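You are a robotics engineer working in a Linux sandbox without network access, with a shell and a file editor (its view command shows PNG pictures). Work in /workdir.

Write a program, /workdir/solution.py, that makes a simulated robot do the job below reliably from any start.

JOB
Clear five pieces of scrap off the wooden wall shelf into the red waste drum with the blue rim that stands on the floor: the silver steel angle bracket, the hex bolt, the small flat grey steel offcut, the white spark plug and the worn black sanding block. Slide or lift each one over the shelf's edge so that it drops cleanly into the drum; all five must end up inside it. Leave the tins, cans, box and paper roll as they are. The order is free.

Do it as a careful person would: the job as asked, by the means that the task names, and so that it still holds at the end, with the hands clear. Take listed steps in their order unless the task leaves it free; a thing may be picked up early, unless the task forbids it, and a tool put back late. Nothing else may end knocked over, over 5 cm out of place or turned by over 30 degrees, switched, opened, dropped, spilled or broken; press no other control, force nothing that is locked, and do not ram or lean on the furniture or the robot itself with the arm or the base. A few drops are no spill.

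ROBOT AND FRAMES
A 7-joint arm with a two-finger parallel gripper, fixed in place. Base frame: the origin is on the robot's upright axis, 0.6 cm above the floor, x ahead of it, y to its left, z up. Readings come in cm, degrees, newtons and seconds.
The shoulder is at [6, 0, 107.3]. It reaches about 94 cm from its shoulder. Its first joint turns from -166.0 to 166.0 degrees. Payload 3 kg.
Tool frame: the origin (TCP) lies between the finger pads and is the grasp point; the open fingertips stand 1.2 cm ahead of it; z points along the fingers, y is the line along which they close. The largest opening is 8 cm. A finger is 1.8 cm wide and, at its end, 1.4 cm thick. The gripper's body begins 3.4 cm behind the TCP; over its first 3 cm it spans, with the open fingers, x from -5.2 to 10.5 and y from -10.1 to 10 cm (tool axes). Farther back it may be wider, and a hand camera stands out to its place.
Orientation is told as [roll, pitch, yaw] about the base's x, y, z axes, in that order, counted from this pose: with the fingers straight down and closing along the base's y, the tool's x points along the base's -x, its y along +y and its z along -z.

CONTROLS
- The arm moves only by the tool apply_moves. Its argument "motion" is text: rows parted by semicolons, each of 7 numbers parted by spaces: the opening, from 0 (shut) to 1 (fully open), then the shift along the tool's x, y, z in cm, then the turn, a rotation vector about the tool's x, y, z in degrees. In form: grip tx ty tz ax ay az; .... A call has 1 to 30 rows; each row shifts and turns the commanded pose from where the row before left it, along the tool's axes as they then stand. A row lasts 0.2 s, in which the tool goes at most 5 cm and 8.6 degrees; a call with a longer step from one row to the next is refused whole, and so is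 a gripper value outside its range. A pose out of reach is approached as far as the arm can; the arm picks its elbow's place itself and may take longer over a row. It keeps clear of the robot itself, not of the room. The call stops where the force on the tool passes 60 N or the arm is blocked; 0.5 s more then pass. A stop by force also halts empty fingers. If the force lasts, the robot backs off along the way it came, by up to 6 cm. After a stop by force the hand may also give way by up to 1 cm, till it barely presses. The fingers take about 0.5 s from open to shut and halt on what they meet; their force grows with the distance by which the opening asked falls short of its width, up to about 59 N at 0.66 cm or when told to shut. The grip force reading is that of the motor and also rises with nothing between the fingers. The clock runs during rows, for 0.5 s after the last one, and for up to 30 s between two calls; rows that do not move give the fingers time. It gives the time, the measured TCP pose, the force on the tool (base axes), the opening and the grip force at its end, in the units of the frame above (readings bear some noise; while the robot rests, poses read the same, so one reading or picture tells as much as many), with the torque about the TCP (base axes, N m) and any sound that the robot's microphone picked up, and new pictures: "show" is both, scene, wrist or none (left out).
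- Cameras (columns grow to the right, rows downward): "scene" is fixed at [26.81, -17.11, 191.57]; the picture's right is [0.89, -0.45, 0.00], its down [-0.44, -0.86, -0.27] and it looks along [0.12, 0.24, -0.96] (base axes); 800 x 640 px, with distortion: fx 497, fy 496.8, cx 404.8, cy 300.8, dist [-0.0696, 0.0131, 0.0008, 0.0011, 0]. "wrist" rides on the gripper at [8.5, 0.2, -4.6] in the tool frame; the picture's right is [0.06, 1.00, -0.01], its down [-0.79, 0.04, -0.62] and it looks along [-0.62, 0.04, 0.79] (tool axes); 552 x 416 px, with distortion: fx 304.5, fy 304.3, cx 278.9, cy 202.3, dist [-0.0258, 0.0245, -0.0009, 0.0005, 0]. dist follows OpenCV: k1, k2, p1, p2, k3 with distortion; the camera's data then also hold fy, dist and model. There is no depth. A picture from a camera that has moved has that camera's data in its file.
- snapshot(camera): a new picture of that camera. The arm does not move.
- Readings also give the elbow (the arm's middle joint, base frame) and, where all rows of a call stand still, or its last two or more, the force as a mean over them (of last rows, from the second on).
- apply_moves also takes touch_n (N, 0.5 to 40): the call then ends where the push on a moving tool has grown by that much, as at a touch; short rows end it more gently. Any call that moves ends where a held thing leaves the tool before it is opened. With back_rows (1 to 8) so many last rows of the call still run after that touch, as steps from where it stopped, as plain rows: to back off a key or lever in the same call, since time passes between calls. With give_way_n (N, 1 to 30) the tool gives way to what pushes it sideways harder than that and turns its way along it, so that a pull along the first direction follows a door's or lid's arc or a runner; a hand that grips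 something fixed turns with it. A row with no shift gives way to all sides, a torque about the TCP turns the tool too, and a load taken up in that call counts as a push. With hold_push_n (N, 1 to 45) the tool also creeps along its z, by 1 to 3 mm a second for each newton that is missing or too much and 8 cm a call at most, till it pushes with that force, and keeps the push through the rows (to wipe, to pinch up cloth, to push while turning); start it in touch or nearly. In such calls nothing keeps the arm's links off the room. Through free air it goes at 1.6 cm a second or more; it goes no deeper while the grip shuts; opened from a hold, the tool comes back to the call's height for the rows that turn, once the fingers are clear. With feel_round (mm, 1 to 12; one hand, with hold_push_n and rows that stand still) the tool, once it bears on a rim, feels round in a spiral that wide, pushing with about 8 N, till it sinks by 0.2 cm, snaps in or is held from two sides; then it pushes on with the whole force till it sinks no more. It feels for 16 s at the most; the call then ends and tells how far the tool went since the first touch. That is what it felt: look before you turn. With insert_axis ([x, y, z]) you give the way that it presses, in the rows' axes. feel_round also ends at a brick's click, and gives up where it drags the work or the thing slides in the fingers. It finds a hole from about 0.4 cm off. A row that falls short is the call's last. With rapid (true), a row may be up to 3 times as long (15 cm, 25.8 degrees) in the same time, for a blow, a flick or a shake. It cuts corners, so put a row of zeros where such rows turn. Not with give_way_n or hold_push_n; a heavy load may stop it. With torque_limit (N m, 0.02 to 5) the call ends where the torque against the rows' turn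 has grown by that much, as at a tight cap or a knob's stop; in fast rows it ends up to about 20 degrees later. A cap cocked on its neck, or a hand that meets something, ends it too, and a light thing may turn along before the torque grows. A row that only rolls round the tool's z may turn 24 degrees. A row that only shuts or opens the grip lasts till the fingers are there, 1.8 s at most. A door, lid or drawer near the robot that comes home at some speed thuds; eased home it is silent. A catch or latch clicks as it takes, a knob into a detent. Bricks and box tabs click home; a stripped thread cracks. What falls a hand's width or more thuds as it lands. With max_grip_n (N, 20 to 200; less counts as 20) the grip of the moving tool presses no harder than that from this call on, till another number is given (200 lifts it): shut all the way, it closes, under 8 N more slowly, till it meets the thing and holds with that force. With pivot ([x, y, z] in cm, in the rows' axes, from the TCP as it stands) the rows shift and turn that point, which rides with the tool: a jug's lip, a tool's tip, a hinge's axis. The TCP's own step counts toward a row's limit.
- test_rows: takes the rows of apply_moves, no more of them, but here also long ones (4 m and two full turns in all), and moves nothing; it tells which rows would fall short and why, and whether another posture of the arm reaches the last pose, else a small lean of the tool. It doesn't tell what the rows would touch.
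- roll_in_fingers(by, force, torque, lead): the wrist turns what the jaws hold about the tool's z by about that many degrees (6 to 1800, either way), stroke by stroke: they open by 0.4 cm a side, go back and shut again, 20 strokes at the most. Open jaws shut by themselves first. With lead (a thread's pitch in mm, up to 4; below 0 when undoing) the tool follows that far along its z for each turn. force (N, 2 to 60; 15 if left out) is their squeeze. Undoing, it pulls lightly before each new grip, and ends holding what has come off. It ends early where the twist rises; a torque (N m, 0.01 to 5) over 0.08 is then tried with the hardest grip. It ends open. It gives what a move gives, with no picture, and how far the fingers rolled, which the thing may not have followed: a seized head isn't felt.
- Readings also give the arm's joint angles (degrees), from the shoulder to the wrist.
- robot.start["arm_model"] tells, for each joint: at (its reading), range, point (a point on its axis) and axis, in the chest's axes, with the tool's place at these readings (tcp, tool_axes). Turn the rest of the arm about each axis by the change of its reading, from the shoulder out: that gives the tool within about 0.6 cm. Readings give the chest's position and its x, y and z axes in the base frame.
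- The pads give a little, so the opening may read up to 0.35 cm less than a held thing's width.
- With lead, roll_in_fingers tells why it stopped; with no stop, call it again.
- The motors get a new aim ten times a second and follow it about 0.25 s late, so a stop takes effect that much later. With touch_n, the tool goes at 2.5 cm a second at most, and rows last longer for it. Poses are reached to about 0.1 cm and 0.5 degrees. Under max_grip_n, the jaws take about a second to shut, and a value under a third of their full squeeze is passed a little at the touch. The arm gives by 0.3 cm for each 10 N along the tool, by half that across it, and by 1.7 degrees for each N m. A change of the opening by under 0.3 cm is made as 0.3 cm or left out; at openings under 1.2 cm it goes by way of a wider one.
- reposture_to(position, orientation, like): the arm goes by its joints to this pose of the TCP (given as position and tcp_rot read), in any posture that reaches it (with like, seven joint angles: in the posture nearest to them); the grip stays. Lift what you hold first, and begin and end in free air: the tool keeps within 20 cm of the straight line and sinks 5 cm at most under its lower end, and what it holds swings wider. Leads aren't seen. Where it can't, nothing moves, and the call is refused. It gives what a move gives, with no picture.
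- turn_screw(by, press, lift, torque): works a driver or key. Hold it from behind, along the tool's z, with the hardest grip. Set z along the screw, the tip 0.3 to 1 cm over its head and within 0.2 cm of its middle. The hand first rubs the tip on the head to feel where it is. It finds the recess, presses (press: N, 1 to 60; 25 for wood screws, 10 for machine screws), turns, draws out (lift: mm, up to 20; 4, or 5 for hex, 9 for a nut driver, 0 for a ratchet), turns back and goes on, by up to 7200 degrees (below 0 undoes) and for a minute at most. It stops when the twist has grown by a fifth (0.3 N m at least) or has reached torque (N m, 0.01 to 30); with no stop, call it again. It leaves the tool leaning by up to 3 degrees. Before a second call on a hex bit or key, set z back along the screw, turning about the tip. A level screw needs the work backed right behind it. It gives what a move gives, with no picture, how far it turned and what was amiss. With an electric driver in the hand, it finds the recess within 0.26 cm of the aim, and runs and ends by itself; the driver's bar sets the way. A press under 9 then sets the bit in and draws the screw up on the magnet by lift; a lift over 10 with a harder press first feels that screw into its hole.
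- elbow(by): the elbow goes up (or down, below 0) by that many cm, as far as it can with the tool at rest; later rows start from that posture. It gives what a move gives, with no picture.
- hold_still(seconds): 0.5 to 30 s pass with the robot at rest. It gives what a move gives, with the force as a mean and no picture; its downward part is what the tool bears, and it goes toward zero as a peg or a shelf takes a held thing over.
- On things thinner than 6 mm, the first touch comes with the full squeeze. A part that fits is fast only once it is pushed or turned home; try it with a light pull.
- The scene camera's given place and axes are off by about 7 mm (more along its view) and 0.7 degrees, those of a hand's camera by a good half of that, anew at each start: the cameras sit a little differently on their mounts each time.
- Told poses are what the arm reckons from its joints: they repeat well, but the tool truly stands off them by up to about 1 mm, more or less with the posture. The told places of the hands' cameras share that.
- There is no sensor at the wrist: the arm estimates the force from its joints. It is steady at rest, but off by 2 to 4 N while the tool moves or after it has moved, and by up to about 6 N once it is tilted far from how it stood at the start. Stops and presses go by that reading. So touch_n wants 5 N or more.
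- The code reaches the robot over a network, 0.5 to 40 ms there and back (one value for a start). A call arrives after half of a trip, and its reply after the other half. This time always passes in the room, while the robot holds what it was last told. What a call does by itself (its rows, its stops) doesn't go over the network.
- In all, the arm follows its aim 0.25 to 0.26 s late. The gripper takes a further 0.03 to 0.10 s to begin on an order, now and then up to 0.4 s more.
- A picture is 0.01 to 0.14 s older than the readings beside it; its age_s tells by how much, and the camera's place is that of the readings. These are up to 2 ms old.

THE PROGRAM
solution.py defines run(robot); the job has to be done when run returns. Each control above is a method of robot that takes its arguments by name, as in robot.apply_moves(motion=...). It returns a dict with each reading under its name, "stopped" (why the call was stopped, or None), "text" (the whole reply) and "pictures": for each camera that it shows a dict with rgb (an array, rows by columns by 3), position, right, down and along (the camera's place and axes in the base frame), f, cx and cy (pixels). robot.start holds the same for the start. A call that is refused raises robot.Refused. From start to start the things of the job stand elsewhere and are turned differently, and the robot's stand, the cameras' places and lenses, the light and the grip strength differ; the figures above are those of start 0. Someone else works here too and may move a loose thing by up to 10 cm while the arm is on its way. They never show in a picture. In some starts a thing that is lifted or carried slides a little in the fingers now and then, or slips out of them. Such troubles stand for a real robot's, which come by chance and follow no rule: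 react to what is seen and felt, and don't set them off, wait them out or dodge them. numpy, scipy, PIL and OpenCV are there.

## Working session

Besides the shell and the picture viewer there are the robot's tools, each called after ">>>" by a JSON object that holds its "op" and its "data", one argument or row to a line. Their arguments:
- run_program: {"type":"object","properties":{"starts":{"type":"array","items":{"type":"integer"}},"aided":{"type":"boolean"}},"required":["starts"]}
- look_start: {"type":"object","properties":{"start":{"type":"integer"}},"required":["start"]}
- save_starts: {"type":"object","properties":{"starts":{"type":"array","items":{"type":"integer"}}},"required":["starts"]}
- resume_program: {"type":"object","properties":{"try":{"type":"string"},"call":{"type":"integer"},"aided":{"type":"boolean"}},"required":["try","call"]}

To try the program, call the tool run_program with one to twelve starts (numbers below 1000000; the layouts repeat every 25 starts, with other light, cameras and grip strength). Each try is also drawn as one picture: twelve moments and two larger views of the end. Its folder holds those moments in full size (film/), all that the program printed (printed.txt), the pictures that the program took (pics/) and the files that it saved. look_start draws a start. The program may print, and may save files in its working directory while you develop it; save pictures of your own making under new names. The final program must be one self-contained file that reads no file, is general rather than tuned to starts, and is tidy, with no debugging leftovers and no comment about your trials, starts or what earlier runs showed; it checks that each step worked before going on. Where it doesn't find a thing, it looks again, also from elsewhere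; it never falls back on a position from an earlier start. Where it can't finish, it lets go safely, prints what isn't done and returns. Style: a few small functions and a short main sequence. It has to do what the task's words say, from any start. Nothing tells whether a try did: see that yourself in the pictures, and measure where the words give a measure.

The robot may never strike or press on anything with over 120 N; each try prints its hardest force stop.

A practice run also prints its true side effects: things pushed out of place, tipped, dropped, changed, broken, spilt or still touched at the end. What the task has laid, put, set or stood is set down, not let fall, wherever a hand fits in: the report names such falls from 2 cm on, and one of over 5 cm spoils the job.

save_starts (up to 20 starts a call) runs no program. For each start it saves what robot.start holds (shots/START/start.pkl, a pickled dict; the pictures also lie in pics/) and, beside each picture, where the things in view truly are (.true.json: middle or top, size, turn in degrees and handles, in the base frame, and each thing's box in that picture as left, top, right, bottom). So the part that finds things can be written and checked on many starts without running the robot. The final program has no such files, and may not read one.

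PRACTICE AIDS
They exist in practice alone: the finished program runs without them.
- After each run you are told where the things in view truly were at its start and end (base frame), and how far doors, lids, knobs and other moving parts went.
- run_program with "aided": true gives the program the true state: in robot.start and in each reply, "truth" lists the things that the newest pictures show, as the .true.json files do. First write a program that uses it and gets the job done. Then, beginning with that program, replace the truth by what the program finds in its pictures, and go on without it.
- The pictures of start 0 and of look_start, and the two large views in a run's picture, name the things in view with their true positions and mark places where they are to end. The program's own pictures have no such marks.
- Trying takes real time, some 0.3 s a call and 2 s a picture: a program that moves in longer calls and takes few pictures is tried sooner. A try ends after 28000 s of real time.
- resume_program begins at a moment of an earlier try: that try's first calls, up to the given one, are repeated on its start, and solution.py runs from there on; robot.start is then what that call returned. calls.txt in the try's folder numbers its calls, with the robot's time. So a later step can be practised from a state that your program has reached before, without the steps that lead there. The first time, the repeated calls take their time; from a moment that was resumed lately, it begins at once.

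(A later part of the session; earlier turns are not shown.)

View /tmp/a.png

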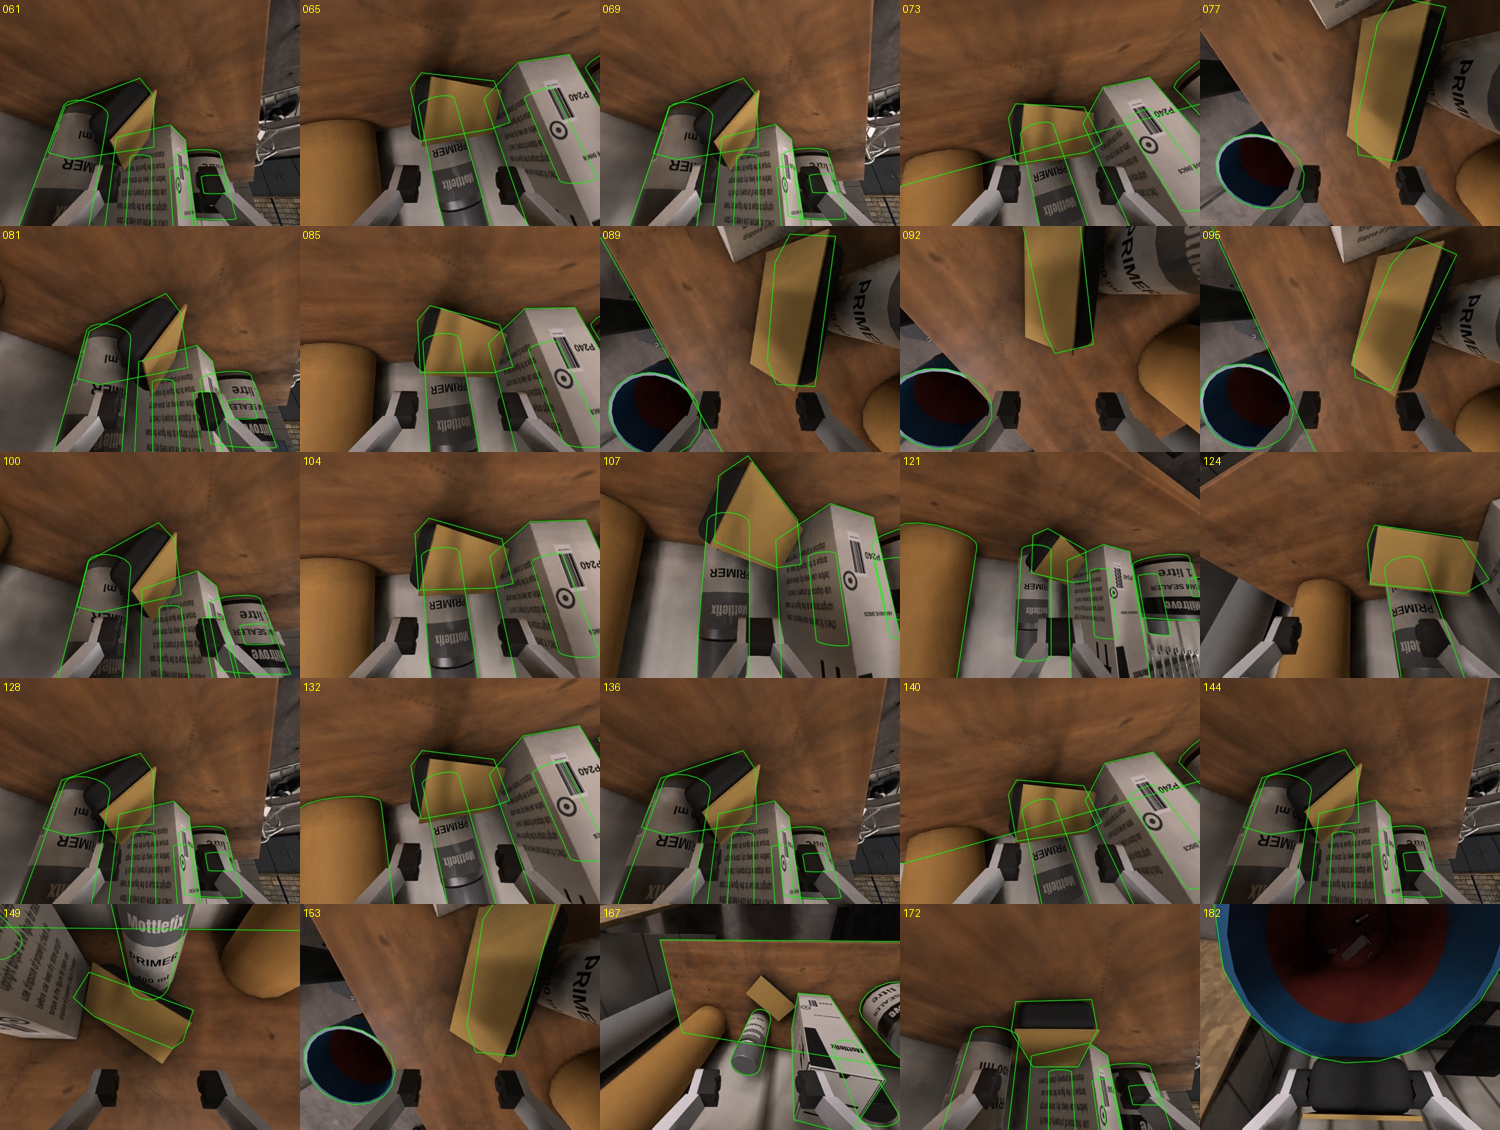

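```bash
cd /workdir && ls dev && cat dev/mk.sh && wc -l dev/[a-h]_*.py
```

```text
H.pkl
a_base.py
b_arm.py
c_view.py
core.py
crops.py
d_things.py
drops.py
ds.py
e_route.py
ed.py
ev.py
f_plan.py
final_038.py
final_051.py
final_057.py
g_hand.py
h_main.py
hand.py
held.py
lay.py
layouts.pkl
mk.sh
o1.txt
o2.txt
old
old2
probe_drum.py
room_1.pkl
room_10.pkl
room_11.pkl
room_13.pkl
room_14.pkl
room_15.pkl
room_17.pkl
room_25.pkl
room_3.pkl
room_37.pkl
room_4.pkl
room_6.pkl
room_7.pkl
rooms
rp.py
sheet.py
shelf0.py
syn.py
t1.py
t10.py
t11.py
t12.py
t13.py
t14.py
t15.py
t16.py
t17.py
t18.py
t19.py
t2.py
t20.py
t21.py
t22.py
t23.py
t24.py
t25.py
t26.py
t27.py
t28.py
t29.py
t3.py
t30.py
t31.py
t32.py
t33.py
t34.py
t35.py
t36.py
t4.py
t40.py
t41.py
t42.py
t43.py
t5.py
t6.py
t7.py
t8.py
t9.py
u.py
v057
ws.py
x_survey.py
y_force.py
z_debug.py
cd /workdir/dev; cat [a-h]_*.py > core.py
if [ "$1" = final ]; then cp core.py ../solution.py; else cat core.py z_debug.py > ../solution.py; fi
   71 dev/a_base.py
   98 dev/b_arm.py
  171 dev/c_view.py
  282 dev/d_things.py
  186 dev/e_route.py
  191 dev/f_plan.py
  150 dev/g_hand.py
  175 dev/h_main.py
 1324 total
```

```bash
cd /workdir && sh dev/mk.sh final && wc solution.py && sed -n 1,420p solution.py
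```

```text
 1324  8826 68127 solution.py
"""Clears five pieces of scrap off the wall shelf into the waste drum.

The cameras find the shelf, the drum and all that is on the shelf by fitting shapes to their outlines. Each piece is
looked at again from close by, drawn out with a fingertip if the hand doesn't fit round it, picked up, lowered into
the drum and let go there. Lengths are in cm, angles in degrees. The shelf's frame has u along its front edge from
the left, v towards the wall and w up from its top.
"""
import collections
import itertools

import cv2
import numpy as np
from scipy.optimize import least_squares, minimize
from scipy.sparse import csr_matrix
from scipy.sparse.csgraph import dijkstra
from scipy.spatial import KDTree
from scipy.spatial.transform import Rotation

UP = np.array([0.0, 0.0, 1.0])
FINGERS_DOWN = np.diag([-1.0, 1.0, -1.0])
SHELF_LENGTH, SHELF_DEPTH, SHELF_NOMINAL_HEIGHT = 131.5, 33.5, 92.0
COLLAR = 12.0
# Distance that the hand's ample envelope keeps from the standing things: the first one with which a piece can be reached.
MARGINS = 0.2, -0.2, -0.6
RANDOM = np.random.default_rng(0)


def unit(v):
    v = np.asarray(v, float)
    return v / np.linalg.norm(v, axis=-1, keepdims=True)


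def turn(axes, angles):
    return Rotation.from_euler(axes, angles, degrees=True).as_matrix()


def grid(*ranges):
    return np.stack(np.meshgrid(*ranges, indexing="ij"), -1).reshape(-1, len(ranges)).astype(float)


def placed(points, pose):
    """Points of a thing that stands at pose (x, y, z, yaw)."""
    c, s = np.cos(np.radians(pose[3])), np.sin(np.radians(pose[3]))
    return np.asarray(points) @ np.array([[c, s, 0], [-s, c, 0], [0, 0, 1]]) + pose[:3]


def local(points, pose):
    """The inverse of placed."""
    return placed(points - pose[:3], [0, 0, 0, -pose[3]])


def bearing(points):
    return np.degrees(np.arctan2(points[..., 1], points[..., 0]))


def first(pair):
    return pair[0]


SPHERE = unit([p for p in grid(*[(-1, 0, 1)] * 3) if p.any()])


def climb(score, x, steps, fineness):
    """The nearest maximum of score, to within fineness times the first steps; returns (score, place)."""
    x, moves = np.array(x, float), np.diag(steps)[np.array(steps) != 0]
    simplex = np.vstack([np.zeros(len(moves)), np.eye(len(moves))])
    found = minimize(lambda k: -score(x + k @ moves), simplex[0], method="Nelder-Mead",
                     options={"initial_simplex": simplex, "xatol": fineness, "fatol": np.inf, "maxfev": 300})
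    return -found.fun, x + found.x @ moves


# ---------------------------------------------------------------- the arm

FINGER_BALLS = 10


class Arm:
    """Kinematics of the arm, and its shape as balls (x, y, z, radius). Methods take many postures at once."""

    def __init__(self, start):
        model = start["arm_model"]
        chest, axes = np.array(start["chest position"]), np.array(start["chest axes"])
        self.at, self.range = np.array(model["at"]), np.array(model["range"])
        self.points = chest + np.array(model["point"]) @ axes
        self.axes = unit(np.array(model["axis"]) @ axes)
        self.tcp = chest + np.array(model["tcp"]) @ axes
        self.tool_axes = Rotation.from_matrix((np.array(model["tool_axes"]) @ axes).T).as_matrix()
        camera, (p, R) = start["pictures"]["wrist"], pose_of(start)
        self.lens = (camera["position"] - p) @ R
        self.lens_axes = np.array([camera["right"], camera["down"], camera["along"]]) @ R
        wrist, along, side = self.points[4], self.axes[4], self.axes[5]
        self.forearm = np.array([[*(wrist - back * along + out * side), radius] for back, out, radius in
                                 [(0, 0, 6), (0, 7, 7), (8, 8, 6.5), (16, 6, 7), (24, 1, 7.5), (32, 0, 8)]])
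        self.elbow = np.array([[*(self.points[3] + out * self.axes[3]), 8] for out in (-5, 5)])

    def hand(self, gap):
        """Balls of the hand in the tool frame; the first FINGER_BALLS are the fingers'."""
        finger = [(0.35, 0.7, 0.6, 0.7), (-0.35, 0.7, 0.6, 0.7), (0, 0.8, -0.3, 1), (0, 1.3, -1.5, 1.15), (0, 1.7, -2.7, 1.2)]
        balls = [(x, side * (gap / 2 + y), z, r) for side in (1, -1) for x, y, z, r in finger]
        balls += [(0, y, -5.4, 2.25) for y in np.linspace(-8, 8, 9)]
        balls += [(0, y, z, 3.3 - abs(y) / 10) for y in np.linspace(-7.6, 7.6, 7) for z in (-8, -10.4)]
        balls += [(x, y, z, 1.1) for x in (-1.1, 1.1) for y in (-9.2, 9.2) for z in (-4.4, -6.4, -8.4, -10.4)]
        balls += [(-3.6, 0, z, 2.4) for z in (-6, -7.6)] + [(x, -6.5, -13, 3) for x in (-2.2, 2.2)]
        balls += [(0, 0, z, 5) for z in (-14, -18, -22, -25.5)]
        camera = self.lens - 1.5 * self.lens_axes[2]
        balls += [(*camera, 2.6)] + [(*(camera + share * ([3, 0, -10] - camera)), 1.2) for share in (0.45, 0.7)]
        return np.array(balls)

    def links(self, q):
        """Rotation and shift of each link from where it stood at the start."""
        R, t, motions = np.eye(3)[None], np.zeros((1, 3)), []
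        for angle, axis, point in zip(np.radians(q - self.at).T, self.axes, self.points):
            pivot = t + R @ point
            R = R @ Rotation.from_rotvec(angle[:, None] * axis).as_matrix()
            t = pivot - R @ point
            motions.append((R, t))
        return motions

    def tool(self, q):
        R, t = self.links(q)[-1]
        return t + R @ self.tcp, R @ self.tool_axes

    def balls(self, q, hand):
        *_, (E, e), (F, f), _, (R, t) = self.links(q)
        return np.hstack([carried(hand, t + R @ self.tcp, R @ self.tool_axes),
                          carried(self.forearm, f, F), carried(self.elbow, e, E)])

    def solve(self, p, R, seed, rounds=20):
        """The postures next to seed that put the tool at these poses, and which of them get there."""
        q = np.array(np.broadcast_to(seed, (len(p), 7)), float)
        for left in range(rounds, -1, -1):
            motions = self.links(q)
            last, shift = motions[-1]
            at = shift + last @ self.tcp
            twist = Rotation.from_matrix(R @ (last @ self.tool_axes).mT).as_rotvec()
            miss = np.hstack([p - at, 30 * twist])
            there = np.linalg.norm(miss, axis=1) < 0.05
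            if there.all() or not left:
                return q, there
            J = np.stack([np.hstack([np.cross(M @ axis, at - t - M @ point), 30 * M @ axis])
                          for (M, t), axis, point in zip(motions, self.axes, self.points)], -1)
            step = (J.mT @ np.linalg.solve(J @ J.mT + np.eye(6), miss[..., None]))[..., 0]
            step /= np.maximum(1, np.abs(step).max(1, keepdims=True) / 0.5)
            q += np.degrees(step)
            q[:, :6] = q[:, :6].clip(self.range[:6, 0] + 8, self.range[:6, 1] - 8)

    def unwound(self, q, margin):
        return (q[:, 6] > self.range[6, 0] + margin) & (q[:, 6] < self.range[6, 1] - margin)

    def postures(self, p, R):
        """The postures with the elbow up for these poses, and which of them are within easy reach."""
        seed = np.tile([0.0, 0, 0, 110, 0, 70, 0], (len(p), 1))
        seed[:, 0] = bearing(p - self.points[0])
        seed[:, 6] = seed[:, 0] - bearing(np.c_[R[:, 1, 1] - R[:, 0, 0], -R[:, 1, 0] - R[:, 0, 1]])
        q, there = self.solve(p, R, seed)
        q[:, 6] = (q[:, 6] - self.range[6, 0]) % 360 + self.range[6, 0]
        return q, there & self.unwound(q, 13) & (q[:, 3] > 38)


def pose_of(reading):
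    return np.array(reading["position"], float), turn("xyz", reading["tcp_rot"]) @ FINGERS_DOWN


def carried(balls, p, R):
    """The balls as they stand at each of the poses p, R."""
    centres = p[:, None] + balls[:, :3] @ R.mT
    return np.dstack([centres, np.broadcast_to(balls[:, 3], centres.shape[:2])])


# ---------------------------------------------------------------- pictures

class View:
    """A picture freed of distortion, with its camera's pose and the part of it that the arm doesn't hide."""

    def __init__(self, camera, picture, arm_balls):
        self.camera = camera
        self.told = np.array(picture["position"]), np.array([picture["right"], picture["down"], picture["along"]])
        self.origin, self.axes = self.told
        self.focal = np.array([picture["f"], picture.get("fy", picture["f"])])
        self.centre = np.array([picture["cx"], picture["cy"]])
        lens = np.block([[np.diag(self.focal), self.centre[:, None]], [UP]])
        rgb, frame = (cv2.undistort(image, lens, np.array(picture.get("dist", np.zeros(5)), float))
                      for image in (np.ascontiguousarray(picture["rgb"]), np.ones(picture["rgb"].shape[:2], np.float32)))
        self.logs = np.log(cv2.GaussianBlur(rgb.astype(np.float32), (0, 0), 0.8) + 4)
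        self.warmth = self.logs[..., 0] - self.logs[..., 2]
        self.open = cv2.erode(np.floor(frame + 0.01), np.ones((3, 3)))
        rows, columns = self.open.shape
        rays = self.rays(grid(np.arange(rows), np.arange(columns))[:, ::-1])
        self.steepness = (np.clip(-unit(rays)[:, 2], 0, 1) ** 3).reshape(rows, columns).astype(np.float32)
        for ball in arm_balls:
            depth = (ball[:3] - self.origin) @ self.axes[2]
            if depth > 2 * ball[3]:
                paint(self.open, self.pixels(ball[:3] + SPHERE * (ball[3] + 0.3 + depth / 40)), 0)

    def correct(self, error):
        """Take the camera's mounting error (shift and rotation vector, in its own axes) into account."""
        origin, axes = self.told
        self.origin, self.axes = origin + error[:3] @ axes, Rotation.from_rotvec(error[3:], degrees=True).as_matrix() @ axes

    def pixels(self, points):
        seen = (points - self.origin) @ self.axes.T
        return seen[..., :2] / np.maximum(seen[..., 2:], 1.0) * self.focal + self.centre

    def corners(self, part):
        """The pixels that span a convex part, cut off where it passes behind the camera."""
        depth = (part - self.origin) @ self.axes[2:].T - 1
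        ahead = depth[:, 0] > 0
        if ahead.all():
            return self.pixels(part)
        a, b, da, db = part[ahead, None], part[~ahead], depth[ahead, None], depth[~ahead]
        return self.pixels(np.vstack([part[ahead], *(a + (b - a) * da / (da - db))])) if ahead.any() else np.full((1, 2), -9.0)

    def scale(self, points):
        """Pixels to the centimetre at these points."""
        return self.focal[0] / np.linalg.norm(points - self.origin, axis=-1)

    def rays(self, pixels):
        return np.c_[(pixels - self.centre) / self.focal, np.ones(len(pixels))] @ self.axes

    def on_level(self, pixels, height):
        rays = self.rays(pixels)
        return self.origin + rays * (height - self.origin[2]) / rays[:, 2:]

    def sample(self, image, points):
        """The image's values at a 2-D array of points; 0 outside it."""
        return cv2.remap(image, self.pixels(points).astype(np.float32), None, cv2.INTER_LINEAR)


def paint(image, pixels, value):
    cv2.fillConvexPoly(image, cv2.convexHull(np.round(pixels * 16).astype(np.int32)), value, shift=4)


def brown(view):
    """+1 where the picture is browner than the room at large, -1 where not, 0 where the arm is."""
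    red, yellow = (d - np.percentile(d, 50 if view.camera == "scene" else 30) for d in np.moveaxis(-np.diff(view.logs), -1, 0))
    return np.where((red + yellow > 0.3) & (red > 0.08) & (yellow > 0.05), view.open, -view.open)


def rough_shelf(views):
    """Score and pose (x, y, z, yaw of the front left corner) of the long brown board with a bare front edge."""
    u, v = np.arange(-140, 140.0), np.arange(15, 130.0)
    level = grid(u, v, [SHELF_NOMINAL_HEIGHT]).reshape(len(u), len(v), 3)
    pattern = np.zeros((round(SHELF_LENGTH) + 12, round(SHELF_DEPTH) + 6), np.float32)
    pattern[:, :16] = -1
    pattern[6:-6, 6:] = 0.2
    pattern[6:-6, 6:12] = 1
    images, best = [brown(view) for view in views], (-np.inf, None)
    for yaw in np.arange(-180, 180, 1.0):
        points = level @ turn("z", yaw).T
        top = np.clip(sum(view.sample(image, points) for view, image in zip(views, images)), -0.3, 1)
        score = cv2.matchTemplate(top, pattern, cv2.TM_CCORR) / pattern.clip(0).sum()
        i, j = np.unravel_index(score.argmax(), score.shape)
        if score[i, j] > best[0]:
            best = score[i, j], np.array([*points[i + 6, j + 6], yaw])
    return best


def grain_matches(views, shelf, reach):
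    """Pairs of pixels in two views that show the same bit of wood grain, sought up to reach cm apart."""
    cell, half, span = 0.2, 18, round(reach / 0.2)
    u, v = np.arange(-5, SHELF_LENGTH + 5, cell), np.arange(-5, SHELF_DEPTH + 5, cell)
    points = placed(grid(u, v, [0]), shelf).reshape(len(u), len(v), 3)
    inside = np.outer((u > 1) & (u < SHELF_LENGTH - 1), (v > 1) & (v < SHELF_DEPTH - 1))
    tops = []
    for view in views:
        wood = cv2.erode((view.sample(view.grey * view.open, points) < -0.5).astype(np.float32), np.ones((7, 7))) * inside
        bright = view.sample(view.logs[..., 0] + view.logs[..., 1], points) * wood
        fine, broad = (cv2.GaussianBlur(bright, (0, 0), s) / (cv2.GaussianBlur(wood, (0, 0), s) + 1e-6) for s in (1.2, 5))
        tops.append(((fine - broad) * wood, cv2.blur(wood, (2 * half, 2 * half))))
    matches = []
    for a, b in itertools.combinations(range(len(views)), 2):
        pairs = []
        for i, j in itertools.product(range(48, len(u) - 44, 25), range(48, len(v) - 44, 25)):
            if min(tops[a][1][i, j], tops[b][1][i, j]) < 0.75:
                continue
            area, patch = (tops[k][0][i - w:i + w, j - w:j + w] for k, w in ((b, half + span), (a, half)))
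            alike = cv2.matchTemplate(area, patch, cv2.TM_CCOEFF_NORMED)
            m, n = np.unravel_index(alike.argmax(), alike.shape)
            if alike[m, n] > 0.55 and 0 < min(m, n) and max(m, n) < 2 * span:
                peak = [k - span + (s[0] - s[2]) / (2 * (s[0] - 2 * s[1] + s[2]) - 1e-9)
                        for k, s in ((m, alike[m - 1:m + 2, n]), (n, alike[m, n - 1:n + 2]))]
                pairs.append([points[i, j], points[i, j] + turn("z", shelf[3]) @ [*peak, 0] * cell])
        if pairs:
            pairs = np.array(pairs)
            matches.append((views[a], views[a].pixels(pairs[:, 0]), views[b], views[b].pixels(pairs[:, 1])))
    return matches


def calibrate(views, shelf):
    """The cameras' mounting errors and the shelf's height that make the wood grain agree in all views."""
    spread = np.array([0.3, 0.3, 0.6] + [0.35] * 3 + [0.6, 0.6, 1.2] + [0.6] * 3 + [3.0])
    guess = np.r_[np.zeros(12), shelf[2]]

    def misfit(x, matches):
        for view in views:
            view.correct(x[:6] if view.camera == "wrist" else x[6:12])
        apart = [(a.on_level(pa, x[12]) - b.on_level(pb, x[12]))[:, :2].ravel() for a, pa, b, pb in matches]
        return np.concatenate(apart + [0.1 * (x - guess) / spread])

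    x = guess
    for reach, scale in ((4.0, 0.3), (1.0, 0.1)):
        matches = grain_matches(views, np.r_[shelf[:2], x[12], shelf[3]], reach)
        x = least_squares(misfit, x, loss="soft_l1", f_scale=scale, args=(matches,)).x
        x = least_squares(misfit, x, loss="cauchy", f_scale=scale, args=(matches,)).x
    misfit(x, [])
    return {"wrist": x[:6], "scene": x[6:12]}, x[12]


def wood_levels(views, shelf):
    """Warmth of the grey things and of the wood, as one camera shows them."""
    points = placed(grid(np.arange(2, SHELF_LENGTH - 2, 0.5), np.arange(2, SHELF_DEPTH - 2, 0.5), [0]), shelf)[None]
    warmth = np.concatenate([view.sample(view.warmth, points)[view.sample(view.open, points) > 0.99] for view in views])
    grey, wood = np.percentile(warmth, [8, 70])
    for _ in range(5):
        cut = (grey + wood) / 2
        grey, wood = np.median(warmth[warmth < cut]), np.median(warmth[warmth >= cut])
    return grey, wood


def greyness(view, levels, shelf):
    """From -1, wood, to 1, a grey thing. Wood in glare is pale but bright; steel that mirrors it is brown but dark."""
    grey, wood = levels
    red, tint = view.logs[..., 0], (view.warmth - grey) / (wood - grey)
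    plain, limit = (tint > 0.7) * covered(view, SHELF, shelf) * view.open, 0.55
    if plain.sum() > 500:
        brighter = view.logs[..., 2] + wood - np.percentile(red[plain > 0], 75)
        limit = np.interp(brighter, (0.1, 0.8), (limit, 0.17))
        patch = [int(4 * view.focal[0] / max(view.origin[2] - shelf[2], 10))] * 2
        darker = cv2.blur(red * plain, patch) / (cv2.blur(plain, patch) + 1e-4) - red
        tint -= 0.7 * (darker - 0.1).clip(0)
    return np.clip(2.75 * (1 - tint / limit), -1, 1).astype(np.float32)


def sandiness(view, shelf):
    """From -1, wood, to 1, the yellower paper on the sanding block's underside."""
    yellow = view.logs @ np.float32([-0.6, 1, -0.4])
    wood = yellow[(view.grey < -0.5) * covered(view, SHELF, shelf) * view.open > 0]
    return np.clip((yellow - (np.median(wood) if len(wood) else np.inf) - 0.08) * 30, -1, 1)


# ---------------------------------------------------------------- shapes, and finding them by their outlines

def slab(x, y, z):
    return grid(x, y, z)


def ring(radius, corners=16):
    angles = np.linspace(0, 2 * np.pi, corners, endpoint=False)
    return radius * np.c_[np.cos(angles), np.sin(angles)]


def upright(radius, height):
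    return np.array([(x, y, z) for z in (0, height) for x, y in ring(radius)])


def rod(ends, heights, radius):
    return np.array([(x, y, z + h) for x, h in zip(ends, heights) for y, z in ring(radius, 8)])


# Each shape is a list of convex parts, given by their corners, with x along the thing.
SHELF = [slab((0, SHELF_LENGTH), (0, SHELF_DEPTH), (-2.5, 0))]
SURELY_SHELF = [slab((0.4, SHELF_LENGTH - 0.4), (0.3, SHELF_DEPTH - 0.9), (-2.2, 0))]
ROLL, BOX = "paper roll", "box"
BLOCK, BRACKET, PLUG, BOLT, OFFCUT = SCRAP = "sanding block", "angle bracket", "spark plug", "hex bolt", "steel offcut"
SHINY = BRACKET, PLUG, BOLT, OFFCUT
BLOCK_ON_SIDE, BLOCK_UPSIDE_DOWN = PAPER_SHOWS = BLOCK + ", on its side", BLOCK + ", upside down"
STANDING = {BOX: [slab((-4, 4), (-6, 6), (0, 27))], "big tin": [upright(6, 14)], "small tin": [upright(5, 7)],
            **{f"can {k}": [upright(3.2, 20)] for k in (1, 2, 3)}}
SHAPES = {
    **STANDING,
    ROLL: [upright(6, 72)],
    BLOCK: [np.vstack([slab((-6.05, 6.05), (-2.6, 2.6), (0.4, 2.9)), slab((-5.4, 5.4), (-3.3, 3.3), (0.4, 2.9)),
                       slab((-5.4, 5.4), (-2.6, 2.6), (3.4,))])],
    BRACKET: [slab((-7, 7), (-2.2, 2.2), (0, 0.4)), slab((6.6, 7), (-2.2, 2.2), (0, 5))],
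    PLUG: [rod((-4.15, -3.3), (0.5, 0.5), 0.3), rod((-3.3, 0.3), (0.55, 0.75), 0.55),
           rod((0.3, 1.8), (0.8, 0.85), 0.9), rod((1.8, 4.1), (0.85, 0.95), 0.6)],
    BOLT: [rod((-2, 1.3), (0.6, 1.05), 0.6), rod((1.3, 2), (1.05, 1.15), 1.15)],
    OFFCUT: [np.vstack([slab((-2.5, 2.5), (-1,), (0, 0.3)), slab((-2.5, 1.7), (1,), (0, 0.3))])],
    BLOCK_ON_SIDE: [slab((-6.05, 6.05), (-1.7, 1.7), (0, 6.6))],
    BLOCK_UPSIDE_DOWN: [slab((-6.1, 6.1), (-3.3, 3.3), (0.5, 3.4))],
    BRACKET + ", on its left": [slab((-7, 7), (-0.2, 0.2), (0, 4.4)), slab((6.6, 7), (0, 4.8), (0, 4.4))],
    BRACKET + ", on its right": [slab((-7, 7), (-0.2, 0.2), (0, 4.4)), slab((6.6, 7), (-4.8, 0), (0, 4.4))],
    BRACKET + ", on its end": [slab((-0.2, 0.2), (-2.2, 2.2), (0, 14)), slab((0, 4.8), (-2.2, 2.2), (0, 0.4))],
    BRACKET + ", upside down": [np.vstack([slab(foot, (-2.2, 2.2), (0,)), slab((5.4, 5.8), (-2.2, 2.2), (4.3, 4.6))])
                                for foot in ((-7.4, -7), (7, 7.4))],
    BOLT + ", on its head": [upright(1.15, 0.7), upright(0.6, 4)],
}


def piece_of(name):
    return name.split(",")[0]


def outline(view, parts, pose):
    """The window of the picture in which the shape shows, and its mask there."""
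    corners = [view.corners(placed(part, pose)) for part in parts]
    every, size = np.vstack(corners), view.open.shape[::-1]
    low, high = (np.clip(edge, 0, size).astype(int) for edge in (every.min(0) - 1, every.max(0) + 3))
    window, (width, height) = np.s_[low[1]:high[1], low[0]:high[0]], high - low
    if not width * height:
        return window, np.zeros((height, width), np.float32)
    fine = 4 if width * height < 6000 else 2
    mask = np.zeros((height * fine, width * fine), np.uint8)
    for pixels in corners:
        paint(mask, (pixels - low + 0.5) * fine - 0.5, 255)
    return window, cv2.resize(mask, (width, height), interpolation=cv2.INTER_AREA) * np.float32(1 / 255)


def covered(view, parts, pose):
    window, mask = outline(view, parts, pose)
    image = np.zeros_like(view.open)
    image[window] = mask
    return image


def cover(evidence, parts, pose):
    """The sum of the evidence, a list of (view, image), inside the shape's outlines."""
    total = 0.0
    for view, image in evidence:
        window, mask = outline(view, parts, pose)
```

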